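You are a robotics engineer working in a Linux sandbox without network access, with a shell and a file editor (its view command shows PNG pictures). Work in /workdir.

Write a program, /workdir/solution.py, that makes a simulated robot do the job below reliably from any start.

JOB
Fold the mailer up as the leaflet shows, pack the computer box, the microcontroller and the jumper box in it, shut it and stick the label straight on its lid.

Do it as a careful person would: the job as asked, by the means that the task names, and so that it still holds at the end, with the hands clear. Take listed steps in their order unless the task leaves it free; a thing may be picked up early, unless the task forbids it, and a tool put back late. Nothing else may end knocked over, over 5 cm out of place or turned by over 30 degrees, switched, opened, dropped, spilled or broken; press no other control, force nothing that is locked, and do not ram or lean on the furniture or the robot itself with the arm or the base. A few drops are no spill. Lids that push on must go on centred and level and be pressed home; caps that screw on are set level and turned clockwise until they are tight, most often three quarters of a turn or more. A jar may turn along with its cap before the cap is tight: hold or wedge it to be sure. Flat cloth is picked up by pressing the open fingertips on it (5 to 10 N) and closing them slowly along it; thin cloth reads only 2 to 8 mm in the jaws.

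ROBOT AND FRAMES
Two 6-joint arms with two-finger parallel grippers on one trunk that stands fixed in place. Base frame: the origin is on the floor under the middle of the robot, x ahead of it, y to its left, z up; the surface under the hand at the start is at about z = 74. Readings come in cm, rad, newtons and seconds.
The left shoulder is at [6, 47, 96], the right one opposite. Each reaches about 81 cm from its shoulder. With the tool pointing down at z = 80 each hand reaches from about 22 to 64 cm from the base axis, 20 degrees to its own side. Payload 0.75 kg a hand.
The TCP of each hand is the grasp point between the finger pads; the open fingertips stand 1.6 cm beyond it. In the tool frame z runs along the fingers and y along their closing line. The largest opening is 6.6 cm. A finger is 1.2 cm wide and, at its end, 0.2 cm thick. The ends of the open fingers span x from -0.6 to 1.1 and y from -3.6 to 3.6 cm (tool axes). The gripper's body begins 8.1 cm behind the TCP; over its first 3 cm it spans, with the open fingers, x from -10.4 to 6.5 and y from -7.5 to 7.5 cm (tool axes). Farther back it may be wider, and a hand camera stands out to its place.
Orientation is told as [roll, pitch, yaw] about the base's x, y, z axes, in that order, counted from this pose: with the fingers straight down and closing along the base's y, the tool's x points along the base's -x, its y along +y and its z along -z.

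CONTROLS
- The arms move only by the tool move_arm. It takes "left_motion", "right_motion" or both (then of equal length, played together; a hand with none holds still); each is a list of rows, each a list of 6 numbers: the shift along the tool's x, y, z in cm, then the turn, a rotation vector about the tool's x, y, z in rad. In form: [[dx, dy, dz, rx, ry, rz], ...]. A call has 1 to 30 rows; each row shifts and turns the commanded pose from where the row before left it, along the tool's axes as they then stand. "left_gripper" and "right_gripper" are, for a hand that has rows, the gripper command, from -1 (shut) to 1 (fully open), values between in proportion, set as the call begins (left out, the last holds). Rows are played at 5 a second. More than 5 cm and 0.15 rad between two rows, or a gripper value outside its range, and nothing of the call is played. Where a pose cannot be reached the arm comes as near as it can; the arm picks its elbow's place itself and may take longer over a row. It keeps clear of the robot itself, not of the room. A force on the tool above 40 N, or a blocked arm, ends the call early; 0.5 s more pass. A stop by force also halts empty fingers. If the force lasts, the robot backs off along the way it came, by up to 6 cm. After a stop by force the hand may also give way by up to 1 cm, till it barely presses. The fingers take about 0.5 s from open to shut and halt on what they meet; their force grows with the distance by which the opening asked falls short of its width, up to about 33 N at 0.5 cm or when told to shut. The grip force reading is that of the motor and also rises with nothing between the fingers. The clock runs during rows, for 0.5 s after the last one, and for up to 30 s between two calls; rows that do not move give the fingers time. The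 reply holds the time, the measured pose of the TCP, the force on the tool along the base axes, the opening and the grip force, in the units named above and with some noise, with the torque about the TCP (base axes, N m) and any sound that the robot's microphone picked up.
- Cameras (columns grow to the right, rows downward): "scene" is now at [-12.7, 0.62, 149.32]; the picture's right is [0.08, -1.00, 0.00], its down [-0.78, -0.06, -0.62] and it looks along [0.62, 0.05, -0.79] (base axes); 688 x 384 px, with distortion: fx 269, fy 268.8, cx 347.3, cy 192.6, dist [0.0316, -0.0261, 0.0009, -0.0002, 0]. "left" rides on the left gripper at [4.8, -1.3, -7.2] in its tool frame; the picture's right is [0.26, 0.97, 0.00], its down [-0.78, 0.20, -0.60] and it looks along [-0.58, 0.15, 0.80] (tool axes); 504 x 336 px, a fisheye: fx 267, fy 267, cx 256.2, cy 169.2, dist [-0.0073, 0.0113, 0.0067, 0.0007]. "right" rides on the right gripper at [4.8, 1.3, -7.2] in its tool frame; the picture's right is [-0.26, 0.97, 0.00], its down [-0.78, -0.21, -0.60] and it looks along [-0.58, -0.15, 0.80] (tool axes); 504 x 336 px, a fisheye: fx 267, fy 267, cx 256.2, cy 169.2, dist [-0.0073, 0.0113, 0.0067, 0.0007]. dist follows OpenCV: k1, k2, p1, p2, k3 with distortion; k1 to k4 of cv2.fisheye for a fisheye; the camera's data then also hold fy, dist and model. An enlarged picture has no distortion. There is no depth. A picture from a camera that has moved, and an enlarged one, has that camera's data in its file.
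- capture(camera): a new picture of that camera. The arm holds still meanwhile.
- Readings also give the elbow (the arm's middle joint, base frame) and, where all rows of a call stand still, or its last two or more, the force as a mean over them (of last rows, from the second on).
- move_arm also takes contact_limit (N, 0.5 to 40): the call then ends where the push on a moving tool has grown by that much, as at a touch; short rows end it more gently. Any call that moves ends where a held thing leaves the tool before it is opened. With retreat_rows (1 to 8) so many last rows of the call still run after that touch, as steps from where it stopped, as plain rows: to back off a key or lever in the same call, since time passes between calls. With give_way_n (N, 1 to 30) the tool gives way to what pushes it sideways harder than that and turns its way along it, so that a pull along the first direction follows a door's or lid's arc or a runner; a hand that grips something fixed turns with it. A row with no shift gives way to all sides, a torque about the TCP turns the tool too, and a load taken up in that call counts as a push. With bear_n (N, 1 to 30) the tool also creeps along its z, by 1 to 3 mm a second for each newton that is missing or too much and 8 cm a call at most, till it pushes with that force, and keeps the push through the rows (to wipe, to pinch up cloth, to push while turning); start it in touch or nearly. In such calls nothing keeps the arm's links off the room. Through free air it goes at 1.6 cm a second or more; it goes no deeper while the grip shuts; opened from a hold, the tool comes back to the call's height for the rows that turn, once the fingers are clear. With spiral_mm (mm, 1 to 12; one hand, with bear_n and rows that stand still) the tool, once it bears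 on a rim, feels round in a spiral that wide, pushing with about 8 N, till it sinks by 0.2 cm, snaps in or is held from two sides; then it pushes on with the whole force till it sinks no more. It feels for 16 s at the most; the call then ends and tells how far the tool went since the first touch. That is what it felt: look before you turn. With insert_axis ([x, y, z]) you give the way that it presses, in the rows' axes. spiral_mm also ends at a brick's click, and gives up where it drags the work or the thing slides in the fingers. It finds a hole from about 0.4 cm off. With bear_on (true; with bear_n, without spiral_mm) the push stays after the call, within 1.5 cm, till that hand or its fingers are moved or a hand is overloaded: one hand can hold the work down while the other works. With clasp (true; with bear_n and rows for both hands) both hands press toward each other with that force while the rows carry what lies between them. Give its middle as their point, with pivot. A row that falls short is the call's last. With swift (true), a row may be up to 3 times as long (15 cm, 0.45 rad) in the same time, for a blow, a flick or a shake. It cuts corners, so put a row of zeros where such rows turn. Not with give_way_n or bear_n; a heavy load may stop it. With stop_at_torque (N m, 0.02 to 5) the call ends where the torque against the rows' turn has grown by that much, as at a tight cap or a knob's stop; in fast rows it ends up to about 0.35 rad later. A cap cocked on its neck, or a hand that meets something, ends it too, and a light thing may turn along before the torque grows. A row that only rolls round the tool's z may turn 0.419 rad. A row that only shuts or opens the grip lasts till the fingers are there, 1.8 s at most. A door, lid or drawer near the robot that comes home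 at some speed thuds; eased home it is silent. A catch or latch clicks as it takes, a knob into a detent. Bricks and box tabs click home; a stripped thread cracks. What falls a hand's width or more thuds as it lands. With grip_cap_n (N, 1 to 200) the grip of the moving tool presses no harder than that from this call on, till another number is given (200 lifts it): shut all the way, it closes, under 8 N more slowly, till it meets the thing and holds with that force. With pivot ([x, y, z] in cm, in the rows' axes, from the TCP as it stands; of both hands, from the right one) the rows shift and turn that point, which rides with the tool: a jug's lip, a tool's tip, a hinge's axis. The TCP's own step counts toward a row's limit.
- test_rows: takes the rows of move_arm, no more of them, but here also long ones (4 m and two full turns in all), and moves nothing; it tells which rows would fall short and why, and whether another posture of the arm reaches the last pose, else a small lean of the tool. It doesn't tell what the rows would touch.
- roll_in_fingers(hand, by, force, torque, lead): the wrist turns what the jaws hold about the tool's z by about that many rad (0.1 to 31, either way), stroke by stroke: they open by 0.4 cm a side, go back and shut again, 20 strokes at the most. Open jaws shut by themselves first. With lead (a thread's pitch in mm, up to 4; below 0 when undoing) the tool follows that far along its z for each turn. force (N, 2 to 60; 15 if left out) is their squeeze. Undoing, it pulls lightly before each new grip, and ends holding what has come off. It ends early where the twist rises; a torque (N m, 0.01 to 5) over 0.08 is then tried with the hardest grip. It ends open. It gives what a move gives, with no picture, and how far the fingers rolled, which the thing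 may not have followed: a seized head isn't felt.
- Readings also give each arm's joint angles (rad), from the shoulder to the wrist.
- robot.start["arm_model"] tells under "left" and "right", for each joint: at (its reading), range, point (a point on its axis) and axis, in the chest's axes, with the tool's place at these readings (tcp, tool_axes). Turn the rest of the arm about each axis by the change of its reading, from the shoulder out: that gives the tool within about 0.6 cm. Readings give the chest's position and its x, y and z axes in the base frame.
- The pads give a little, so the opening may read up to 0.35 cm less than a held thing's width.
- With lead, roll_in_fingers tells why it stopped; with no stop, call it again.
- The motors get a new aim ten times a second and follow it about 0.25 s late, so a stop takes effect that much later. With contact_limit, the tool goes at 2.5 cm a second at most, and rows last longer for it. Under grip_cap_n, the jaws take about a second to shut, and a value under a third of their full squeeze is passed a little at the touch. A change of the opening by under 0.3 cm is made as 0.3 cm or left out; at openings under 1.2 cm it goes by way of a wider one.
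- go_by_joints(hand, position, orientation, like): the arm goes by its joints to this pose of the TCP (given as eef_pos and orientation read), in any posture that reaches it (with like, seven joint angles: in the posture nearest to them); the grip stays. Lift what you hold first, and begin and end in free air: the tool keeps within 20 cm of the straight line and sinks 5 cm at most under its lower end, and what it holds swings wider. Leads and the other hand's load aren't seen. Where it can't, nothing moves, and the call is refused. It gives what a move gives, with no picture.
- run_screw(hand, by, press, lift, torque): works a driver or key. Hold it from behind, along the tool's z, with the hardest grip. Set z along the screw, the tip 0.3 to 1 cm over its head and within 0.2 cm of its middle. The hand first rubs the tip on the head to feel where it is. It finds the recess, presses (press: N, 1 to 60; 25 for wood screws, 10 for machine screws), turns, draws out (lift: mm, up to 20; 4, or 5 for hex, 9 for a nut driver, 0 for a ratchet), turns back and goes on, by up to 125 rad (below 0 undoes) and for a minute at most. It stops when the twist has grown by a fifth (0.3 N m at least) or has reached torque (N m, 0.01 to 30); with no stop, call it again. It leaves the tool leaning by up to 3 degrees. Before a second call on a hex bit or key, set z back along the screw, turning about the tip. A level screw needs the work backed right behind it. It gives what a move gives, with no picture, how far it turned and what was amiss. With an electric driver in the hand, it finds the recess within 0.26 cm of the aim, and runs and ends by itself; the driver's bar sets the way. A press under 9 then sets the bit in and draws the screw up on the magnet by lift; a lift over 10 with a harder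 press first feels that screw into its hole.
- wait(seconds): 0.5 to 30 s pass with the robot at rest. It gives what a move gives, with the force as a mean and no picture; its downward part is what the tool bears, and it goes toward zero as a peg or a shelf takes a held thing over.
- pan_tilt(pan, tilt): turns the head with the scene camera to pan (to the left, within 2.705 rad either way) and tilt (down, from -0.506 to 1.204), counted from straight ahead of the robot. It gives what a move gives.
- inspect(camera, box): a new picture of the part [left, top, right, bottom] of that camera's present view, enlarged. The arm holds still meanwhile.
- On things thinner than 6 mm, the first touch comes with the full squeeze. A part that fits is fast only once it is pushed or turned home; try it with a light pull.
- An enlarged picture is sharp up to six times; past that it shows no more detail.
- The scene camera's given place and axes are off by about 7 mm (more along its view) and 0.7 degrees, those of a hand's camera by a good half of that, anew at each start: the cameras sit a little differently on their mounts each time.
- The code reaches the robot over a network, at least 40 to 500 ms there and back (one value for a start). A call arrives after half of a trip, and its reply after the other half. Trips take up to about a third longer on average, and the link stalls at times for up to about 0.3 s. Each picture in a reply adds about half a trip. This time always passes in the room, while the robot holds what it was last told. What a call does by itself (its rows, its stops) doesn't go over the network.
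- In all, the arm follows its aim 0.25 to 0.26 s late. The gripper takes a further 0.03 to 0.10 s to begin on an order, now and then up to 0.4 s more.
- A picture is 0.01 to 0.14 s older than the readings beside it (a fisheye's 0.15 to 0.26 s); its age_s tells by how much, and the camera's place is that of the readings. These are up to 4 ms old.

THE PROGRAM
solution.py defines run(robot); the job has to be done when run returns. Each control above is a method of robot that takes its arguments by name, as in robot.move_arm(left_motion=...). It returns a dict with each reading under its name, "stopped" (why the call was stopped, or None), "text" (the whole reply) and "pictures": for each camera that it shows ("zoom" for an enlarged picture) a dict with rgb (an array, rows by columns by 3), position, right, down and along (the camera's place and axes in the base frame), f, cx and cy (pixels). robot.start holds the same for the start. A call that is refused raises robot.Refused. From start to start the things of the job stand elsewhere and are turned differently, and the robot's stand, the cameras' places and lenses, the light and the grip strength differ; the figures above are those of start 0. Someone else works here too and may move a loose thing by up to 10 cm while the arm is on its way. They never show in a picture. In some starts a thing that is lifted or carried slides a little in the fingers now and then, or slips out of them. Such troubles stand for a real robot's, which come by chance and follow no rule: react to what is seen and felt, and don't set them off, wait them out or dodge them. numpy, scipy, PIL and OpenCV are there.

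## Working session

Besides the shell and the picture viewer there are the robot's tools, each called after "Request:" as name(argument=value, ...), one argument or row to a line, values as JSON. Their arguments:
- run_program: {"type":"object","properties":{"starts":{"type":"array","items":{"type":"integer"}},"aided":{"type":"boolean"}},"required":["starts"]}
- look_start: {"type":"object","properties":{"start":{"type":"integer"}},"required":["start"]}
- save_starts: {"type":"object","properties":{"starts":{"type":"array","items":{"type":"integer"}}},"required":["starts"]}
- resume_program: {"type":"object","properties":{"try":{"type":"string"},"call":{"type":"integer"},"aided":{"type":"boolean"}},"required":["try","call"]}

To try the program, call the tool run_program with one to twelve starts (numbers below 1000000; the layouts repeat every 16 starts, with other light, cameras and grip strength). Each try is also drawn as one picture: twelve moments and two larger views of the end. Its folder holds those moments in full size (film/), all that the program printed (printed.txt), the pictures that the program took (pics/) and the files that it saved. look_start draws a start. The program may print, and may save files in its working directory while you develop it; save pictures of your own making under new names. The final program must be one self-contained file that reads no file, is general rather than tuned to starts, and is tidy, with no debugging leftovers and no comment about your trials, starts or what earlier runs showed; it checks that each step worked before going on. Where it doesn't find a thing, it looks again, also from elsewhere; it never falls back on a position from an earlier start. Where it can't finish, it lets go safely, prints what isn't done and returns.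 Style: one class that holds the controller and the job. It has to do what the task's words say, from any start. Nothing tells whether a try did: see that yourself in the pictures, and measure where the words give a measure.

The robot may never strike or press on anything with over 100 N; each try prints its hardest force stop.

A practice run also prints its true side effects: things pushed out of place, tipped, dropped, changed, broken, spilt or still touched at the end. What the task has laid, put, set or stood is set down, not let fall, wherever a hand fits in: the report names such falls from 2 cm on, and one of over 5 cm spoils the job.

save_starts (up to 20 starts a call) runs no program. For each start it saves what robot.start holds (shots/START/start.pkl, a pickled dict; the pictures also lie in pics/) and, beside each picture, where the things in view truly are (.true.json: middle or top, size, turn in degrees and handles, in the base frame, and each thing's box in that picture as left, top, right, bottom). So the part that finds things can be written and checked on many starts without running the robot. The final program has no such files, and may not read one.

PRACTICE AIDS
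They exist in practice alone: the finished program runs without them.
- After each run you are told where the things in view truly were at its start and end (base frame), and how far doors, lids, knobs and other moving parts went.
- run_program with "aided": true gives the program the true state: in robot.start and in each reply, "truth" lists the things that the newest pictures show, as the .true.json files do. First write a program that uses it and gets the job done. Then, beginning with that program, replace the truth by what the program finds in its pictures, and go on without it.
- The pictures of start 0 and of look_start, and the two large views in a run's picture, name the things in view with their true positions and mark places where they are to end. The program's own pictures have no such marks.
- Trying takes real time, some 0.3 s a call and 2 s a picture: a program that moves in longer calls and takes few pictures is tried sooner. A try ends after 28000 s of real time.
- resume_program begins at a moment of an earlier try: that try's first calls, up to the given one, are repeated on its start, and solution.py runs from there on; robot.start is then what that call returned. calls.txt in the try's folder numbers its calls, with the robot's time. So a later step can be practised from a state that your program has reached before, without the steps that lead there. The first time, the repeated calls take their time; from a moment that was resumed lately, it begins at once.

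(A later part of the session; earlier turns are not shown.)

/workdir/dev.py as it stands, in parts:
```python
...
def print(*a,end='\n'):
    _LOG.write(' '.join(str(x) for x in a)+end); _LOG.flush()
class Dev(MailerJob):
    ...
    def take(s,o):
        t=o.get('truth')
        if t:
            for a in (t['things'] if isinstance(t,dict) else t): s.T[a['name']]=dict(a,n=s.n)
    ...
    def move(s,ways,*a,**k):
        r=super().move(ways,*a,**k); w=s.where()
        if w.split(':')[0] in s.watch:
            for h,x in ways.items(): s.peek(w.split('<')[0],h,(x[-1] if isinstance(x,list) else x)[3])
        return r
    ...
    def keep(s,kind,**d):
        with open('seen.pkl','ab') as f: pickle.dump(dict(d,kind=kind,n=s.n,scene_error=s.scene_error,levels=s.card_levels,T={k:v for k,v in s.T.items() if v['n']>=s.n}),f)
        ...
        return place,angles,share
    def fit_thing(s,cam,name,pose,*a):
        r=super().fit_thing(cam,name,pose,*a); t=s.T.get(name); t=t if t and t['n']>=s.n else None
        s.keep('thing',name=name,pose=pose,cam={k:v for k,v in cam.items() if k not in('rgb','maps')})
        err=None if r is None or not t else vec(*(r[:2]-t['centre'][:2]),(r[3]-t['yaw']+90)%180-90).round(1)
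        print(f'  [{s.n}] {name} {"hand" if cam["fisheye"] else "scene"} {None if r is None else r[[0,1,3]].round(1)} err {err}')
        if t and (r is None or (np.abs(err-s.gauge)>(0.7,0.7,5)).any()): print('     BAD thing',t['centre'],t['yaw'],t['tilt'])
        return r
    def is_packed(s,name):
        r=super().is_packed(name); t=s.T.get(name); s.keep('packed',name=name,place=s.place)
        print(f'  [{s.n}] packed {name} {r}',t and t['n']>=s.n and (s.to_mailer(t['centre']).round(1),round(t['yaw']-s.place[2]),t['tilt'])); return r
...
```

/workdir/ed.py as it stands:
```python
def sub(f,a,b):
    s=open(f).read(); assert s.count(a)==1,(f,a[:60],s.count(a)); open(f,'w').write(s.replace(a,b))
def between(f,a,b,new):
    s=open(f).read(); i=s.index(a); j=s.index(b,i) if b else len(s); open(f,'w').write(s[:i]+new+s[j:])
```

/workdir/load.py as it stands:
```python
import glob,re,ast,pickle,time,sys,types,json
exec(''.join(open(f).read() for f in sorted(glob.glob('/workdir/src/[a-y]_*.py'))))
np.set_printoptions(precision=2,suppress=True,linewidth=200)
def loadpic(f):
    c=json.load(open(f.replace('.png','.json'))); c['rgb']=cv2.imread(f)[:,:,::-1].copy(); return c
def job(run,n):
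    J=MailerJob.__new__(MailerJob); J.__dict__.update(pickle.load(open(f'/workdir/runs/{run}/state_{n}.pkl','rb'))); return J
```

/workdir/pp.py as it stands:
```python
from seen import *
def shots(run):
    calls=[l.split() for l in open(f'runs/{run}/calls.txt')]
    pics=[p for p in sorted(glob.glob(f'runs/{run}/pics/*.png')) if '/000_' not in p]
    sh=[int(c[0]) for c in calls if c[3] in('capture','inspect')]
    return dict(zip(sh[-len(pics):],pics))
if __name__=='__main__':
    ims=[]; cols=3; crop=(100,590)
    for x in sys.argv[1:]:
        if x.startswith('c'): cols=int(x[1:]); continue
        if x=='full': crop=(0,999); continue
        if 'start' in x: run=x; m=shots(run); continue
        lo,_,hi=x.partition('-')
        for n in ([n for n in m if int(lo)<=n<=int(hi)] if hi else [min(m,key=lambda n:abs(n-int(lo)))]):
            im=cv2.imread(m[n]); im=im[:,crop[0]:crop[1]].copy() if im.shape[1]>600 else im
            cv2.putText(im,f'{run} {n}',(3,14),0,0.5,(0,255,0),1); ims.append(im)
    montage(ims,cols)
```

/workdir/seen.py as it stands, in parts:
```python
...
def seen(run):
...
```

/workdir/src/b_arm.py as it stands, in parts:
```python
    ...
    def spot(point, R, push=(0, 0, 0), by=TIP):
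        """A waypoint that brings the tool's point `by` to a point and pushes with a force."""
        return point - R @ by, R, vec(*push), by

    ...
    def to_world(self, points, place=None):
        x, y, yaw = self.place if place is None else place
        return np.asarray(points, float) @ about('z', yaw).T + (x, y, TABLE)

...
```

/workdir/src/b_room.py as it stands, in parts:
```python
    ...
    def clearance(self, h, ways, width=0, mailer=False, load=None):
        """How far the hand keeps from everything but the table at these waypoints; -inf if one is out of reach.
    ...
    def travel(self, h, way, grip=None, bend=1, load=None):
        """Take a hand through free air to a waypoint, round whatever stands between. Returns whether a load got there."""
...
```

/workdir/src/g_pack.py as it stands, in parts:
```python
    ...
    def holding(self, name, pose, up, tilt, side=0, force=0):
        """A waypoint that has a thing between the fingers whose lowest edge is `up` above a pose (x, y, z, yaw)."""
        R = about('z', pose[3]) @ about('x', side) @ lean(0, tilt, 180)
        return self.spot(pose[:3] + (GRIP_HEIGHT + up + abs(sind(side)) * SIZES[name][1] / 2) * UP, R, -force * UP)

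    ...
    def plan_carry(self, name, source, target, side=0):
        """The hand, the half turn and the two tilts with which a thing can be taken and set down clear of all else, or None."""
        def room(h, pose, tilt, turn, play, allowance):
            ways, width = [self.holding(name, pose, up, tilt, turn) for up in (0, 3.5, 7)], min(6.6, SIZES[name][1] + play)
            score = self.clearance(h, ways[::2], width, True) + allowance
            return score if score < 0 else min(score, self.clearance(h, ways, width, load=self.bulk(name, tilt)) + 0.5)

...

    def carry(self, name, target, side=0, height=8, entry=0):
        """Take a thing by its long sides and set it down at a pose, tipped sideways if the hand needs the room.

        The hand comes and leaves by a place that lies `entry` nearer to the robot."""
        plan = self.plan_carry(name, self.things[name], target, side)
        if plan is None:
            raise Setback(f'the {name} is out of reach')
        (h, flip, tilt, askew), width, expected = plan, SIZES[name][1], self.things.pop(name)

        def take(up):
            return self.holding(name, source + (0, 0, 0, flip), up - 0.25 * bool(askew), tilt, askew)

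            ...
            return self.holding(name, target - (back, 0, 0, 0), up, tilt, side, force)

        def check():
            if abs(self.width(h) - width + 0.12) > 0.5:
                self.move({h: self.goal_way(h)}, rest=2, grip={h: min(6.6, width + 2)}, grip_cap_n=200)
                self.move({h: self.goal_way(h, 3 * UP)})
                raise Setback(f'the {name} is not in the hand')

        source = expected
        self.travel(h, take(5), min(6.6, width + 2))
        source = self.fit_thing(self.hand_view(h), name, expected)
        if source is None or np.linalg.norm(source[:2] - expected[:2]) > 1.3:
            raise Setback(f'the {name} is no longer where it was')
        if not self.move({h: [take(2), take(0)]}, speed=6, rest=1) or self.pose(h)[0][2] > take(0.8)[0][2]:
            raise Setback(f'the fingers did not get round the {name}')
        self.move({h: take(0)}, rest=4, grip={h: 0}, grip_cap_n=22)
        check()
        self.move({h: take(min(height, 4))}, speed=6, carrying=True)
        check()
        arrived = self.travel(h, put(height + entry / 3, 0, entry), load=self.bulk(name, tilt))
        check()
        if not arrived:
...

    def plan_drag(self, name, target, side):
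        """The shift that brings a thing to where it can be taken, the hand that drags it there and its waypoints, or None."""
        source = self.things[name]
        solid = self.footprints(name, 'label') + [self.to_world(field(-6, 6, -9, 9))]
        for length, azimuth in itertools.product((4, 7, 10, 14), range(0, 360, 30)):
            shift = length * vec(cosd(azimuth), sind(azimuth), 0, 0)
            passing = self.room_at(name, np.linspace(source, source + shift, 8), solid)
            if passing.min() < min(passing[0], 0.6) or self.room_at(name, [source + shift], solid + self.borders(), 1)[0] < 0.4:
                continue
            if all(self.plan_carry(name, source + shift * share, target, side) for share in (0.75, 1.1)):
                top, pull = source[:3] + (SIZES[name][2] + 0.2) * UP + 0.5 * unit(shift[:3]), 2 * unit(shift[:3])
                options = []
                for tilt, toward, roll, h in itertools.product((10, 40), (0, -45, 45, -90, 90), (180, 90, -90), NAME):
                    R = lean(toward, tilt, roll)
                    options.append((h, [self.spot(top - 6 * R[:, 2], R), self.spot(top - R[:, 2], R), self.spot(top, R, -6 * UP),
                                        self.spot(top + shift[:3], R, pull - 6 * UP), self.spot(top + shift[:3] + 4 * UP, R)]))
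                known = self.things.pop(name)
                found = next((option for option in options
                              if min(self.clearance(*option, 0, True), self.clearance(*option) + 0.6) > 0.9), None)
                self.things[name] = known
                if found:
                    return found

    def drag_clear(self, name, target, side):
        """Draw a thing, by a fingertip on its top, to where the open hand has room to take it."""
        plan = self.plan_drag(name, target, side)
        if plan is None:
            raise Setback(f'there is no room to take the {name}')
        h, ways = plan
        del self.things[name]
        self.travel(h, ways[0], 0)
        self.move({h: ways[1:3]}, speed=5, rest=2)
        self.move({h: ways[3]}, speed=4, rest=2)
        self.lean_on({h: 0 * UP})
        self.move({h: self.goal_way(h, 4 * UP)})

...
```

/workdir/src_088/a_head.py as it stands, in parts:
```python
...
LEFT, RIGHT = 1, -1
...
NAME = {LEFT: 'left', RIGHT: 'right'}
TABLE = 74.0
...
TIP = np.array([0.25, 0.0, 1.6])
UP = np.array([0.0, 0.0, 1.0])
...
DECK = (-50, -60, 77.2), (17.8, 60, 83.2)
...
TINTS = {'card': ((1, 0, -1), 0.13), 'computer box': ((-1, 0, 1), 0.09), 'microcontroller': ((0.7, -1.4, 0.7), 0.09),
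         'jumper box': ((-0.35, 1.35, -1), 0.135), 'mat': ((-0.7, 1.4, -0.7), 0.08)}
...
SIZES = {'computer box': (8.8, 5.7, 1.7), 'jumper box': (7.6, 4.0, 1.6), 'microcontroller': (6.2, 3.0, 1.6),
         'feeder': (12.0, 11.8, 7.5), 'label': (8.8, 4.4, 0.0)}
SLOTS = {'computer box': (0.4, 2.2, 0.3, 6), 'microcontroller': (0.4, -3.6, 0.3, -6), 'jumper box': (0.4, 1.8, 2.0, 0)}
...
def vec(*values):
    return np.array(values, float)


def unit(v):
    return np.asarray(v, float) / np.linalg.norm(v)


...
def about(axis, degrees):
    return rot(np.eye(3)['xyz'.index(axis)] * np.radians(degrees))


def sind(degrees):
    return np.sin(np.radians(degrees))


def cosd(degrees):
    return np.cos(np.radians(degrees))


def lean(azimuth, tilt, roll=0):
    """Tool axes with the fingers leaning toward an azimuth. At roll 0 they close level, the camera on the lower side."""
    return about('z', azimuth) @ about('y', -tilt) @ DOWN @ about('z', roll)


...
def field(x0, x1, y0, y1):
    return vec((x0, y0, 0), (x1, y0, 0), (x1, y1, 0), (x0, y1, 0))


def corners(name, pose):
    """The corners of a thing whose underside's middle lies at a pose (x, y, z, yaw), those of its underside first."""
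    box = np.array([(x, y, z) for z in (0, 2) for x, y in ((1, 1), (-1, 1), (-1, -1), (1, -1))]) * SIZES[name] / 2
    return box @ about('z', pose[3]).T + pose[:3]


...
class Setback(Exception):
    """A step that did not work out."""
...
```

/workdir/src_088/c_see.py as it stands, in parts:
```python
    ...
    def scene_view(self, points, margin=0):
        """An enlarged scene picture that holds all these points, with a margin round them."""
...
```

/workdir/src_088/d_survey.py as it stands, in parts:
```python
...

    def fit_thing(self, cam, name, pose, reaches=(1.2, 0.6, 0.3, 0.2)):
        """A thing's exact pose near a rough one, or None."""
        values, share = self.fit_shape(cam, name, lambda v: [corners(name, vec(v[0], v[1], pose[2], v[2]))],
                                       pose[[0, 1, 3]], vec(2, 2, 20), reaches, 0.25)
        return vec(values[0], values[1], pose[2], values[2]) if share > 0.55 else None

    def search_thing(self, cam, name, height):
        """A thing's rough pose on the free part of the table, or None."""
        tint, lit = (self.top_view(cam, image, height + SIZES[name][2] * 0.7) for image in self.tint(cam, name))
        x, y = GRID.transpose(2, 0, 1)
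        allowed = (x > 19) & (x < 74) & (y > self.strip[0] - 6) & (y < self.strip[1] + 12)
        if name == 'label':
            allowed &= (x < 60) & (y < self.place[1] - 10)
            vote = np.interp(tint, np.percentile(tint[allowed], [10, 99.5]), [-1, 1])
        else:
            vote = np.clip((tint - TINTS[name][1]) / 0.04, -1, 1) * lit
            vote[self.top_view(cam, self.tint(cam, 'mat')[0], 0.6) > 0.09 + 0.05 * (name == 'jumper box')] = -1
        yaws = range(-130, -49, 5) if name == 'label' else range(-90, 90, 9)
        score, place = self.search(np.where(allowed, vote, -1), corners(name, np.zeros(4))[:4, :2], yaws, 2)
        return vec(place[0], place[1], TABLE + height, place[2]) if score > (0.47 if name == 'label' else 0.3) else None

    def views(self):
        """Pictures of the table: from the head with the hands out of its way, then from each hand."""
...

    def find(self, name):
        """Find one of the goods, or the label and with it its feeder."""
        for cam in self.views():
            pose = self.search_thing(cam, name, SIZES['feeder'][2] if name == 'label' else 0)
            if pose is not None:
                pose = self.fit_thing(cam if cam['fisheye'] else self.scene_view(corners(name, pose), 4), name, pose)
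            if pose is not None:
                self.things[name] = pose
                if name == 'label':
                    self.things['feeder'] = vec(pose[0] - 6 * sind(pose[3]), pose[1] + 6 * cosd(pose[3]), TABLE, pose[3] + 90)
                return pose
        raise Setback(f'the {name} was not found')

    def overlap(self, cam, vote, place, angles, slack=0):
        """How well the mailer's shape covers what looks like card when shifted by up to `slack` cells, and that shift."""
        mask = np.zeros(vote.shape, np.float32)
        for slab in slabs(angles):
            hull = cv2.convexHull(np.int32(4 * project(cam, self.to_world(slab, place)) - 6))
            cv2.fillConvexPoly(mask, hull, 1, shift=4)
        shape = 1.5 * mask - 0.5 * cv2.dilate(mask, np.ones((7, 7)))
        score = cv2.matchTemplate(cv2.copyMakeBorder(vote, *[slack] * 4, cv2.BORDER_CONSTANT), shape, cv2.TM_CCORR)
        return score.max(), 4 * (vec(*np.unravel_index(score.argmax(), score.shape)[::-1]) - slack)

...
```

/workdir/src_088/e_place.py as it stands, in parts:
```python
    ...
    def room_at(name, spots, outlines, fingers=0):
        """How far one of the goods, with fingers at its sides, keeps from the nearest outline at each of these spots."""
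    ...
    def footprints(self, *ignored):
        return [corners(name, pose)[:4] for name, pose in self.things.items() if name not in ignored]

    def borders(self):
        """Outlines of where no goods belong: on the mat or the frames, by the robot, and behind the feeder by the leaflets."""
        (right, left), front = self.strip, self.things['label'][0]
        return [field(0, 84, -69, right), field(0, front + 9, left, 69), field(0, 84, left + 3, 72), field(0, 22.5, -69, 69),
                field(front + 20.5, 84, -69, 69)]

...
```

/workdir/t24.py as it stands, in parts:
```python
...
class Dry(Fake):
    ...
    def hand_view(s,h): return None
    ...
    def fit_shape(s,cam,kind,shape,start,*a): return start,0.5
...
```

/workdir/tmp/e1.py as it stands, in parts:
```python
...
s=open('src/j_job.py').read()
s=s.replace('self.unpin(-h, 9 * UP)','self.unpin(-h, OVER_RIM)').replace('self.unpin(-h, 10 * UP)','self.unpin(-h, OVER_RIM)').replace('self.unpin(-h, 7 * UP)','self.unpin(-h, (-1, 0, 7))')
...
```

```bash
cd /workdir && cat > t60.py <<'E'
from seen import *
from pp import shots
# shares of several hypotheses in the views of goods
for run,st in (('089_start88',373),('089_start72',420)):
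    J=job(run,st)
    for d in seen(run):
        if d['kind']!='thing' or d['n']<45: continue
        name=d['name']; t=d['T'].get(name)
        cam=dict(d['cam'],rgb=loadpic(d['pic'])['rgb'],maps={})
        tp=None if not t else vec(*t['centre'][:2],TABLE,t['yaw'])
        out=[]
        for pose in [d['pose'],d['pose']+(0,0,0,90)]+([tp] if t else []):
            v,share=J.fit_shape(cam,name,lambda v:[corners(name,vec(v[0],v[1],pose[2],v[2]))],pose[[0,1,3]],vec(2,2,20),(1.2,.6,.3,.2),0.25)
            out.append(f'{v.round(1)} {share:.2f}')
        print(run[-2:],d['n'],name[:5],'hand' if cam['fisheye'] else 'scene','rough',d['pose'][[0,1,3]].round(1),'|',' | '.join(out))
        if d['n']>440: break
E
OMP_NUM_THREADS=1 python3 t60.py
```

```text
88 56 micro scene rough [ 26. -31. -90.] | [ 25.9 -31.1 -96. ] 1.00 | [ 27.3 -30.7  22.6] 0.20 | [ 25.9 -31.1 -96. ] 1.00
88 58 compu scene rough [ 47.5  14.  -72. ] | [ 47.6  14.1 -76.2] 1.00 | [46.  13.9 15.5] 0.26 | [ 47.6  14.1 -76.2] 1.00
88 60 compu hand rough [ 47.6  14.1 -76.2] | [ 47.5  14.1 -76.2] 1.00 | [46.2 13.9 19.7] 0.21 | [ 47.5  14.1 -76.2] 1.00
88 71 compu scene rough [ 51.5  16.  -72. ] | [ 51.8  16.1 -75.8] 1.00 | [50.1 16.  14.4] 0.29 | [ 51.8  16.1 -75.8] 1.00
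88 386 compu scene rough [51.5 18.  27. ] | [53.  17.9 14.5] 0.60 | [ 51.1  18.9 104.3] 0.55 | [ 51.8  16.1 -76. ] 0.77
88 388 compu hand rough [53.  17.9 14.5] | [52.9 18.  14. ] 0.43 | [ 53.8  18.  104.3] 0.31 | [ 51.7  16.1 -75.7] 0.99
88 400 compu scene rough [51.5 18.  27. ] | [53.  17.9 14.5] 0.60 | [ 51.1  18.9 104.3] 0.55 | [ 51.8  16.1 -76. ] 0.77
88 402 compu hand rough [53.  17.9 14.5] | [52.9 18.  14.1] 0.43 | [ 53.8  17.9 104.3] 0.31 | [ 51.7  16.1 -75.8] 0.99
88 414 compu scene rough [51.5 18.  27. ] | [53.  17.9 14.5] 0.60 | [ 51.1  18.9 104.3] 0.55 | [ 51.8  16.1 -76. ] 0.77
88 416 compu hand rough [53.  17.9 14.5] | [52.9 18.  13.9] 0.43 | [ 53.7  18.5 104. ] 0.30 | [ 51.7  16.1 -75.8] 0.98
72 52 micro scene rough [ 42.5 -25.   63. ] | [ 42.5 -25.   63. ] 0.00 | [ 42.5 -25.  153. ] 0.00 | [ 18.4 -28.   86. ] 0.00
72 56 micro scene rough [ 43. -25.  63.] | [ 43. -25.  63.] 0.00 | [ 43. -25. 153.] 0.00 | [ 18.4 -28.   86. ] 0.00
72 58 micro hand rough [ 72.5 -21.5 -63. ] | [ 72.5 -21.5 -63. ] 0.00 | [ 72.5 -21.5  27. ] 0.00 | [ 17.9 -28.6  86.6] 0.84
72 61 micro hand rough [ 52.   34.5 -27. ] | [ 52.   34.5 -27. ] 0.00 | [52.  34.5 63. ] 0.00 | [ 17.8 -28.   86.2] 0.91
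72 75 micro hand rough [ 19.5 -28.   63. ] | [ 18.  -28.6  86.6] 0.84 | [ 18.6 -28.4 112.5] 0.35 | [ 17.9 -28.6  86.5] 0.84
72 78 compu scene rough [ 47.5  14.  -72. ] | [ 47.5  13.9 -76.3] 1.00 | [48.9 14.6 18.7] 0.21 | [ 47.5  13.9 -76.3] 1.00
72 80 compu hand rough [ 47.5  13.9 -76.3] | [ 47.4  13.9 -76.2] 1.00 | [47.5 13.9 13.7] 0.00 | [ 47.4  13.9 -76.2] 1.00
72 91 compu scene rough [ 51.5  17.  -72. ] | [ 51.3  17.  -75.7] 1.00 | [52.8 17.7 14.3] 0.30 | [ 51.3  17.  -75.7] 1.00
72 396 compu scene rough [ 52.   18.5 -27. ] | [ 52.1  18.6 -25.9] 0.14 | [53.  18.7 50.8] 0.16 | [ 51.3  17.  -76.1] 0.73
72 400 compu scene rough [ 52.   18.5 -27. ] | [ 52.2  18.7 -25.8] 0.16 | [52.9 18.6 50.1] 0.14 | [ 51.3  17.  -76.2] 0.73
72 403 compu hand rough [ 51.5  17.  -72. ] | [ 51.4  17.  -76.7] 0.82 | [51.5 17.  18. ] 0.00 | [ 51.4  17.  -76.9] 0.83
72 407 compu hand rough [ 51.4  17.  -76.7] | [ 51.4  16.9 -76. ] 1.00 | [50.2 17.7 -1.3] 0.16 | [ 51.4  16.9 -76. ] 1.00
72 424 micro scene rough [ 39.    8.5 -27. ] | [ 39.    8.5 -27. ] 0.00 | [39.   8.5 63. ] 0.00 | [ 18.4 -28.   86. ] 0.00
72 427 micro scene rough [ 39.    8.5 -27. ] | [ 39.    8.5 -27. ] 0.00 | [39.   8.5 63. ] 0.00 | [ 18.4 -28.   86. ] 0.00
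72 429 micro hand rough [ 51.  -22.5 -63. ] | [ 51.  -22.5 -63. ] 0.00 | [ 51.  -22.5  27. ] 0.00 | [ 17.7 -29.2  84.8] 0.94
72 432 micro hand rough [ 37.   9. -63.] | [ 37.   9. -63.] 0.00 | [37.  9. 27.] 0.00 | [ 17.9 -28.2  88.2] 0.93
72 443 micro scene rough [ 39.    8.5 -27. ] | [ 39.    8.5 -27. ] 0.00 | [39.   8.5 63. ] 0.00 | [ 18.4 -28.   86. ] 0.00
```

```bash
cd /workdir && cp -r src src_089 && cat > e90.py <<'E'
from ed import *
f='src/d_survey.py'
between(f,'    def fit_thing(','    def search_thing(','''    def fit_thing(self, cam, name, pose):
        """The share of a thing's outline that agrees with a picture, and its exact pose near a rough one."""
        values, share = self.fit_shape(cam, name, lambda v: [corners(name, vec(v[0], v[1], pose[2], v[2]))],
                                       pose[[0, 1, 3]], vec(2, 2, 20), (1.2, 0.6, 0.3, 0.2), 0.25)
        return share, vec(values[0], values[1], pose[2], values[2])

''')
sub(f,'allowed = (x > 19) &','allowed = (x > 14) &')
sub(f,'vote = np.clip((tint - TINTS[name][1]) / 0.04, -1, 1) * lit\n','vote = np.clip((tint - TINTS[name][1]) / 0.04, -1, 1) * lit - 0.7 * (1 - lit)\n')
between(f,'    def find(self, name):','    def overlap(','''    def look_for(self, cam, name, last=None):
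        """The best fit of a thing in a picture, where it was last seen or where its colour shows: the share and the pose."""
        rough = self.search_thing(cam, name, SIZES['feeder'][2] if name == 'label' else 0)
        guesses = [pose for pose in (last, rough) if pose is not None]
        if guesses and not cam['fisheye']:
            cam = self.scene_view(corners(name, guesses[-1]), 4)
        fits = [self.fit_thing(cam, name, pose) for pose in guesses]
        share, pose = max(fits, key=lambda fit: fit[0], default=(0, None))
        if last is not None:
            pose[3] += 180 * round((last[3] - pose[3]) / 180)
        return share, pose

    def find(self, name):
        """Find one of the goods, or the label and with it its feeder."""
        share, pose = 0, None
        for cam in self.views():
            share, pose = max((share, pose), self.look_for(cam, name, self.things.get(name)), key=lambda fit: fit[0])
            if share > 0.7:
                break
        if share < 0.55:
            raise Setback(f'the {name} was not found')
        self.things[name] = pose
        if name == 'label':
            self.things['feeder'] = vec(pose[0] - 6 * sind(pose[3]), pose[1] + 6 * cosd(pose[3]), TABLE, pose[3] + 90)
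        return pose

''')
E
cat ed.py; grep -n "fit_thing\|self.find(" src/*.py; cat src/i_label.py
```

```text
def sub(f,a,b):
    s=open(f).read(); assert s.count(a)==1,(f,a[:60],s.count(a)); open(f,'w').write(s.replace(a,b))
def between(f,a,b,new):
    s=open(f).read(); i=s.index(a); j=s.index(b,i) if b else len(s); open(f,'w').write(s[:i]+new+s[j:])
src/d_survey.py:56:    def fit_thing(self, cam, name, pose, reaches=(1.2, 0.6, 0.3, 0.2)):
src/d_survey.py:93:                pose = self.fit_thing(cam if cam['fisheye'] else self.scene_view(corners(name, pose), 4), name, pose)
src/g_pack.py:55:        source = self.fit_thing(self.hand_view(h), name, expected)
src/i_label.py:18:        pose = self.fit_thing(self.hand_view(RIGHT), 'label', pose)
src/i_label.py:71:        found = self.fit_thing(self.scene_view(corners('label', pose), 4), 'label', pose)
src/j_job.py:33:            self.find(name)
src/j_job.py:39:            self.find(name)
src/j_job.py:43:                self.find(name)
src/j_job.py:114:                if self.plan_carry(name, self.find(name), slot, side):
src/j_job.py:118:                self.find(name)
src/j_job.py:151:        self.find('label')

    # ---- labelling ----

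    def label_hold(self, middle, yaw, bend, shift=(0, 0, 0)):
        """A waypoint that has the near right corner of a level label in the jaws, bent up by an angle."""
        (x, y, slant), turn = self.label_grip, about('z', yaw)
        R = turn @ about('x', -bend) @ about('z', -slant) @ lean(90, 90, 90)
        return self.spot(middle + turn @ (vec(x, y, 0) + shift), R, by=vec(0.35, 0, 1.5))

    def peel_label(self):
        """Pinch the label by its free corner and peel it off the feeder from that end."""
        pose, self.label_grip = self.things.pop('label'), vec(*LABEL_GRIP)

        def at(bend, *shift):
            return self.label_hold(pose[:3], pose[3] + 90, bend, shift or (0, 0, 0))

        self.travel(RIGHT, at(45, -1.5, -3, 3.5), 2.6, bend=-1)
        pose = self.fit_thing(self.hand_view(RIGHT), 'label', pose)
        if pose is None:
            raise Setback('the label is no longer where it was')
        self.move({RIGHT: [at(45, -0.7, -1.2, 1.2), at(45)]}, speed=4, rest=1)
        self.move({RIGHT: at(45)}, rest=4, grip={RIGHT: 0}, grip_cap_n=200)
        self.move({RIGHT: [at(40, 0, 0.1, 1), at(34, 0, 0.5, 2.5), at(30, 0, 1.1, 5)]}, speed=2.5, carrying=True)
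        self.move({RIGHT: at(30, -2, 1.5, 9)}, speed=6, carrying=True)

    def see_held_label(self):
        """Measure how the label sits in the jaws. Returns whether it is there."""
        p, R = self.pose(RIGHT)
        pinch, jaws = p + R @ vec(0.35, 0, 1.5), R @ lean(90, 90, 90).T

        def shape(v):
            flat = corners('label', vec(-v[0], -v[1], 0, 90))[:4]
            return [pinch + flat @ (jaws @ about('z', v[2]) @ about('x', -v[3])).T]

        start = np.r_[self.label_grip, 6]
        cam = self.scene_view(shape(start)[0], 3)
        fits = [self.fit_shape(cam, 'label', shape, start + (0, 0, turn, 0), vec(0.5, 0.5, 10, 3), (1, 0.5, 0.25, 0.2), 0.2)
                for turn in (-12, -4, 4)]
        values, share = max(fits, key=lambda fit: fit[1])
        if share > 0.5:
            self.label_grip = values[:3]
        return share > 0.5

    def lay_label(self):
        """Lay the label on the lid from its free end, press it down and draw the fingers out."""
        def at(*shift):
            return self.label_hold(self.to_world((*LABEL_PLACE, RIM - 0.15)), self.place[2], 30, shift)

        def dabs(*places):
            return [self.way((LABEL_PLACE[0], LABEL_PLACE[1] + y, RIM + z), lean(-90, 25, -90), -force * UP)
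                    for y in places for z, force in ((0.8, 0), (0, 5), (0, 5), (0.8, 0))]

        self.travel(RIGHT, at(0, 1.1, 9), bend=-1, load=np.zeros((1, 3)))
        self.move({RIGHT: at(0, 1.1, 6)}, speed=5, rest=2, carrying=True)
        if not self.see_held_label():
            self.move({RIGHT: at(0, -4, 9)}, grip={RIGHT: 2.6})
            raise Setback('the label is not in the hand')
        self.move({RIGHT: at(0, 1.2, 5.6)}, speed=3, rest=2, carrying=True)
        self.move({RIGHT: [at(0, 1.2, 4), at(0, 0.6, 2.4), at(0, 0.15, 0.9)]}, speed=2, rest=1, carrying=True)
        self.travel(LEFT, (dabs(3.7)[0][0] + 3 * UP, dabs(3.7)[0][1]), 0)
        self.move({LEFT: dabs(3.7, 2.2, 0.7)[:-1]}, speed=3)
        self.move({RIGHT: at(0, 0.15, 0.9)}, grip={RIGHT: 0.8}, rest=2)
        self.move({RIGHT: [at(-0.3, -1.2, 1.2), at(-1, -3, 1.9)]}, speed=2)
        self.move({RIGHT: at(-1, -8, 8)})
        self.move({LEFT: dabs(0.7, -0.8, -2.3, -3.7)[3:]}, speed=3)
        self.move({LEFT: self.goal_way(LEFT, 5 * UP)})

    def label_is_on(self):
        """Whether the label shows flat and straight on the lid."""
        pose = vec(*self.to_world((*LABEL_PLACE, RIM - 0.15)), self.place[2] + 90)
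        found = self.fit_thing(self.scene_view(corners('label', pose), 4), 'label', pose)
        return found is not None and abs(found[3] - pose[3]) < 8
```

```bash
cd /workdir && cat >> e90.py <<'E'
between(f,'    def look_for(','    def find(self, name):','''    def look_for(self, cam, name, last=None):
        """The best fit of a thing, where it was last seen or where its colour shows in a picture: the share and the pose."""
        share, pose = 0, last
        for guess in (last, self.search_thing(cam, name, SIZES['feeder'][2] if name == 'label' else 0)):
            if guess is not None and share < 0.9:
                fit = self.fit_thing(cam if cam['fisheye'] else self.scene_view(corners(name, guess), 4), name, guess)
                share, pose = max((share, pose), fit, key=lambda found: found[0])
        if last is not None:
            pose = pose + (0, 0, 0, 180 * round((last[3] - pose[3]) / 180))
        return share, pose

''')
f='src/i_label.py'
sub(f,'''        pose = self.fit_thing(self.hand_view(RIGHT), 'label', pose)
        if pose is None:''','''        share, pose = self.fit_thing(self.hand_view(RIGHT), 'label', pose)
        if share < 0.55:''')
sub(f,'''        found = self.fit_thing(self.scene_view(corners('label', pose), 4), 'label', pose)
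        return found is not None and abs''','''        share, found = self.fit_thing(self.scene_view(corners('label', pose), 4), 'label', pose)
        return share > 0.55 and abs''')
f='src/g_pack.py'
between(f,'    def carry(self','        def take(up):','''    def reach_for(self, name, target, side):
        """Bring an open hand over a thing, anew where its camera shows the thing elsewhere. Returns the plan and the thing's pose."""
        for _ in range(3):
            plan = self.plan_carry(name, self.things[name], target, side)
            if plan is None:
                raise Setback(f'the {name} is out of reach')
            (h, flip, tilt, askew), expected = plan, self.things.pop(name)
            self.travel(h, self.holding(name, expected + (0, 0, 0, flip), 5, tilt, askew), min(6.6, SIZES[name][1] + 2))
            share, seen = self.look_for(self.hand_view(h), name, expected)
            if share < 0.55:
                break
            if np.linalg.norm((seen - expected) / (1, 1, 1, 15)) < 1.3:
                return plan, seen
            self.things[name] = seen
        raise Setback(f'the {name} is no longer where it was')

    def carry(self, name, target, side=0, height=8, entry=0):
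        """Take a thing by its long sides and set it down at a pose, tipped sideways if the hand needs the room.

        The hand comes and leaves by a place that lies `entry` nearer to the robot."""
        (h, flip, tilt, askew), source = self.reach_for(name, target, side)
        width = SIZES[name][1]

''')
between(f,'        source = expected\n','        if not self.move({h: [take(2), take(0)]}','')
f='dev.py'
between(f,'    def fit_thing(','    def is_packed','''    def fit_thing(s,cam,name,pose,*a):
        share,r=super().fit_thing(cam,name,pose,*a); t=s.T.get(name); t=t if t and t['n']>=s.n else None
        s.keep('thing',name=name,pose=pose,cam={k:v for k,v in cam.items() if k not in('rgb','maps')})
        err=None if not t else vec(*(r[:2]-t['centre'][:2]),(r[3]-t['yaw']+90)%180-90).round(1)
        print(f'  [{s.n}] {name} {"hand" if cam["fisheye"] else "scene"} {r[[0,1,3]].round(1)} share {share:.2f} err {err}')
        return share,r
''')
E
python3 e90.py && cat > t61.py <<'E'
from seen import *
import collections
res=collections.defaultdict(list)
for run in sorted(glob.glob('runs/089_start*'))+sorted(glob.glob('runs/088_start*')):
    run=run[5:]; st=sorted(int(re.findall(r'state_(\d+)',f)[0]) for f in glob.glob(f'runs/{run}/state_*.pkl'))
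    for d in seen(run):
        if d['kind']!='thing' or not d['pic']: continue
        name=d['name']; t=d['T'].get(name)
        if not t: continue
        cam=dict(d['cam'],rgb=loadpic(d['pic'])['rgb'],maps={})
        J=job(run,max([s for s in st if s<=d['n']][1:] or [st[1]])); J.scene_error=d['scene_error']
        if cam['fisheye'] and name!='label':
            share,p=J.look_for(cam,name,None)
            err=None if p is None else vec(*(p[:2]-t['centre'][:2]),(p[3]-t['yaw']+90)%180-90).round(1)
            if err is None or share<0.7 or (np.abs(err)>(1.2,1.2,5)).any(): print('search',run,d['n'],name,round(share,2),err,t['centre'])
            res['search'].append(share)
        share,p=J.fit_thing(cam,name,d['pose']); res[name,cam['fisheye']].append(share)
for k,v in res.items(): print(k,len(v),np.sort(v)[:14].round(2))
E
OMP_NUM_THREADS=1 timeout 500 python3 t61.py
```

```text
search 089_start72 449 microcontroller 0.94 [-0.5 -1.4 -0.1] [18.4, -28.0, 74.8]
search 089_start72 469 microcontroller 0.67 [-0.3  0.3  0.7] [18.4, -28.0, 74.8]
search 089_start79 53 computer box 1.0 [ 2.9 -0.7 -1.7] [44.5, 22.1, 74.8]
search 088_start48 38 jumper box 0.98 [ 1.3 -1.3  2.2] [55.6, 22.0, 74.8]
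search 088_start54 53 microcontroller 1.0 [1.3 0.2 0.8] [36.8, -19.7, 74.8]
search 088_start54 427 microcontroller 1.0 [1.3 0.3 1.2] [40.5, -26.1, 74.8]
search 088_start60 445 jumper box 0.49 [-1.3 -0.3 -0.4] [58.3, 8.8, 74.8]
('computer box', False) 98 [0.11 0.13 0.14 0.16 0.19 0.2  0.2  0.22 0.6  0.6  0.6  0.72 0.73 0.73]
('microcontroller', False) 74 [0.   0.   0.   0.   0.   0.   0.   0.   0.69 0.71 0.72 0.75 0.78 0.87]
('jumper box', False) 72 [0.24 0.25 0.27 0.28 0.73 0.77 1.   1.   1.   1.   1.   1.   1.   1.  ]
('label', False) 60 [1. 1. 1. 1. 1. 1. 1. 1. 1. 1. 1. 1. 1. 1.]
search 127 [0.49 0.67 0.82 0.82 0.84 0.87 0.89 0.91 0.91 0.94 0.94 0.94 0.96 0.97]
('jumper box', True) 34 [0. 0. 1. 1. 1. 1. 1. 1. 1. 1. 1. 1. 1. 1.]
('computer box', True) 53 [0.   0.27 0.43 0.43 0.43 0.43 0.82 0.87 0.97 0.99 0.99 1.   1.   1.  ]
('microcontroller', True) 40 [0.   0.   0.   0.   0.   0.   0.   0.   0.84 0.98 1.   1.   1.   1.  ]
('label', True) 18 [0.96 0.96 0.96 0.96 0.96 0.96 0.96 0.96 0.97 0.97 0.97 0.97 0.99 1.  ]
```

```bash
cd /workdir && cat > t62.py <<'E'
from load import *
J=job('089_start72',420)
name='microcontroller'
x,y,z,side=SLOTS[name]; slot=vec(*J.to_world((x,y,z)),J.place[2])
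for pose in [(18,-28.2,87),(18,-28,0),(19.5,-28,87),(19.5,-20,30),(21,-28,87),(21,-20,0),(17,-20,60),(22.5,-30,90)]:
    J.things[name]=vec(pose[0],pose[1],TABLE,pose[2]); t=time.time()
    c=J.plan_carry(name,J.things[name],slot,side)
    d=None if c else J.plan_drag(name,slot,side)
    print(pose,'carry',c,'drag',d and (d[0],(d[1][2][0]+d[1][2][1]@TIP).round(1),(d[1][3][0]-d[1][2][0]).round(1),d[1][2][1][:,2].round(2)),f'{time.time()-t:.1f}s')
E
OMP_NUM_THREADS=1 timeout 550 python3 t62.py
```

```text
(18, -28.2, 87) carry None drag None 4.0s
(18, -28, 0) carry None drag None 5.2s
(19.5, -28, 87) carry None drag None 7.2s
(19.5, -20, 30) carry None drag None 4.0s
(21, -28, 87) carry None drag None 8.0s
(21, -20, 0) carry None drag None 10.3s
(17, -20, 60) carry None drag None 4.2s
(22.5, -30, 90) carry None drag (-1, array([ 23. , -30. ,  75.8]), array([4., 0., 0.]), array([ 0.  , -0.17, -0.98])) 0.7s
```

```bash
cd /workdir && cat > t63.py <<'E'
from load import *
J=job('089_start72',420)
name='microcontroller'; J.things.pop(name,None)
for pose in [(18,-28.2,87),(18,-20,0),(19.5,-28,87),(21,-28,87),(21,-20,0),(17,-20,60)]:
    source=vec(pose[0],pose[1],TABLE,pose[2]); shift=vec(8,0,0,0)
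    ext=(corners(name,source)[:4]-source[:3])@unit(shift[:3])
    d=about('z',source[3]).T@unit(shift[:3]); reach=(vec(*SIZES[name][:2])/2/(np.abs(d[:2])+1e-6)).min()
    top,pull=source[:3]+(SIZES[name][2]+0.2)*UP+(reach-0.9)*unit(shift[:3]),2*unit(shift[:3])
    out=[]
    for tilt,toward,roll,h in itertools.product((10,25,40,55),(90,135,180,-135,-90),(0,180,90,-90),(RIGHT,)):
        R=lean(toward,tilt,roll)
        ways=[J.spot(top-6*R[:,2],R),J.spot(top-R[:,2],R),J.spot(top,R,-6*UP),J.spot(top+shift[:3],R,pull-6*UP),J.spot(top+shift[:3]+4*UP,R)]
        s=min(J.clearance(h,ways,0,True),J.clearance(h,ways)+0.6)
        out.append((round(s,1),tilt,toward,roll))
    print(pose,top.round(1),sorted(out)[::-1][:7])
E
OMP_NUM_THREADS=1 timeout 550 python3 t63.py
```

```text
(18, -28.2, 87) [ 18.6 -28.2  75.8] [(np.float64(0.2), 40, 180, 0), (np.float64(-0.1), 25, 180, 90), (np.float64(-0.1), 25, 180, -90), (np.float64(-0.2), 40, 180, 90), (np.float64(-0.2), 40, 180, -90), (np.float64(-0.2), 25, 180, 0), (np.float64(-0.4), 25, 180, 180)]
(18, -20, 0) [ 20.2 -20.   75.8] [(np.float64(0.5), 25, 180, 90), (np.float64(0.4), 10, 180, 180), (np.float64(0.2), 40, 135, 0), (np.float64(0.2), 40, 135, -90), (np.float64(0.1), 25, 180, 0), (np.float64(0.1), 25, -135, -90), (np.float64(-0.0), 25, -135, 180)]
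(19.5, -28, 87) [ 20.1 -28.   75.8] [(np.float64(0.6), 40, 135, 90), (np.float64(0.2), 10, 180, 180), (np.float64(0.1), 25, 180, 0), (np.float64(0.0), 40, -135, -90), (np.float64(-0.0), 25, 135, 90), (np.float64(-0.1), 40, 135, -90), (np.float64(-0.1), 25, 135, 180)]
(21, -28, 87) [ 21.6 -28.   75.8] [(np.float64(1.6), 10, 180, 180), (np.float64(1.2), 10, 180, 90), (np.float64(1.2), 10, 180, 0), (np.float64(1.2), 10, 180, -90), (np.float64(0.6), 25, 135, 180), (np.float64(0.6), 25, -135, 180), (np.float64(0.5), 25, 135, 0)]
(21, -20, 0) [ 23.2 -20.   75.8] [(np.float64(1.6), 10, 180, 180), (np.float64(1.5), 10, 180, 90), (np.float64(1.4), 10, 180, -90), (np.float64(1.4), 10, 135, 180), (np.float64(1.3), 10, 180, 0), (np.float64(1.3), 10, 135, 0), (np.float64(1.3), 10, -90, 90)]
(17, -20, 60) [ 17.8 -20.   75.8] [(np.float64(-0.0), 55, 180, 90), (np.float64(-0.4), 55, 180, 0), (np.float64(-0.4), 55, 180, -90), (np.float64(-0.4), 40, 180, 90), (np.float64(-0.4), 40, 180, -90), (np.float64(-0.5), 40, 180, 0), (np.float64(-0.8), 55, 135, 90)]
```

```bash
cd /workdir && cat > e91.py <<'E'
from ed import *
f='src/g_pack.py'
between(f,'    def plan_drag(','    def drag_clear(','''    def drag_options(self, name, source, shift):
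        """Ways to draw a thing along by a fingertip on its top: how clear they keep, the hand and its waypoints."""
        turn, half = about('z', source[3]), np.maximum(vec(*SIZES[name]) / 2 - 1, 0)
        ahead = np.clip(turn.T @ unit(shift) * np.clip(DECK[1][0] + 4.5 - source[0], 0.5, 2), -half, half)
        top = source[:3] + turn @ ahead + (SIZES[name][2] + 0.2) * UP
        leans = [*itertools.product((10, 40), (0, -45, 45, -90, 90), (180, 90, -90)),
                 *itertools.product((10, 25, 40), (180, 135, -135), (180, 90, 0))]
        for (tilt, toward, roll), h in itertools.product(leans, NAME):
            R = lean(toward, tilt, roll)
            ways = [self.spot(top - 6 * R[:, 2], R), self.spot(top - R[:, 2], R), self.spot(top, R, -6 * UP),
                    self.spot(top + shift, R, 2 * unit(shift) - 6 * UP), self.spot(top + shift + 4 * UP, R)]
            known = self.things.pop(name)
            score = min(self.clearance(h, ways, 0, True), self.clearance(h, ways) + 0.6)
            self.things[name] = known
            yield score, h, ways

    def plan_drag(self, name, target, side):
        """The hand and the waypoints that bring a thing to where it can be taken."""
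        source, tight = self.things[name], []
        solid = self.footprints(name, 'label') + [self.to_world(field(-6, 6, -9, 9))]
        for length, azimuth in itertools.product((4, 7, 10, 14), range(0, 360, 30)):
            shift = length * vec(cosd(azimuth), sind(azimuth), 0, 0)
            passing = self.room_at(name, np.linspace(source, source + shift, 8), solid)
            ending = self.room_at(name, [source + shift], solid + self.borders(), 1)[0]
            if passing.min() < min(passing[0], 0.6) or ending < 0.4:
                continue
            if all(self.plan_carry(name, source + shift * share, target, side) for share in (0.75, 1.1)):
                for score, h, ways in self.drag_options(name, source, shift[:3]):
                    if score > 0.9:
                        return h, ways
                    tight += [(score, h, ways)] * (score > -0.1)
        if not tight:
            raise Setback(f'there is no room to take the {name}')
        return max(tight, key=lambda option: option[0])[1:]

''')
sub(f,'''        plan = self.plan_drag(name, target, side)
        if plan is None:
            raise Setback(f'there is no room to take the {name}')
        h, ways = plan
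''','''        h, ways = self.plan_drag(name, target, side)
''')
sub(f,"tight += [(score, h, ways)] * (score > -0.1)","if score > -0.1:\n                        tight.append((score, h, ways))")
E
python3 e91.py && sed -i 's/d=None if c else J.plan_drag(name,slot,side)/d=None\n    try: d=None if c else J.plan_drag(name,slot,side)\n    except Setback: pass/' t62.py && OMP_NUM_THREADS=1 timeout 550 python3 t62.py
```

```text
(18, -28.2, 87) carry None drag None 7.0s
(18, -28, 0) carry None drag (-1, array([ 19.7, -28.5,  75.8]), array([ 8.7, -5. ,  0. ]), array([-0.45,  0.45, -0.77])) 8.6s
(19.5, -28, 87) carry None drag (-1, array([ 20. , -27.9,  75.8]), array([7., 0., 0.]), array([-0.42,  0.  , -0.91])) 1.5s
(19.5, -20, 30) carry None drag (-1, array([ 19.8, -20.4,  75.8]), array([  7. , -12.1,   0. ]), array([-0.42,  0.  , -0.91])) 4.0s
(21, -28, 87) carry None drag (-1, array([ 21.5, -28. ,  75.8]), array([7., 0., 0.]), array([-0.17,  0.  , -0.98])) 1.1s
(21, -20, 0) carry None drag (-1, array([ 22.3, -20. ,  75.8]), array([7., 0., 0.]), array([-0.17,  0.  , -0.98])) 1.3s
(17, -20, 60) carry None drag None 7.0s
(22.5, -30, 90) carry None drag (-1, array([ 23. , -30. ,  75.8]), array([4., 0., 0.]), array([ 0.  , -0.17, -0.98])) 0.7s
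```

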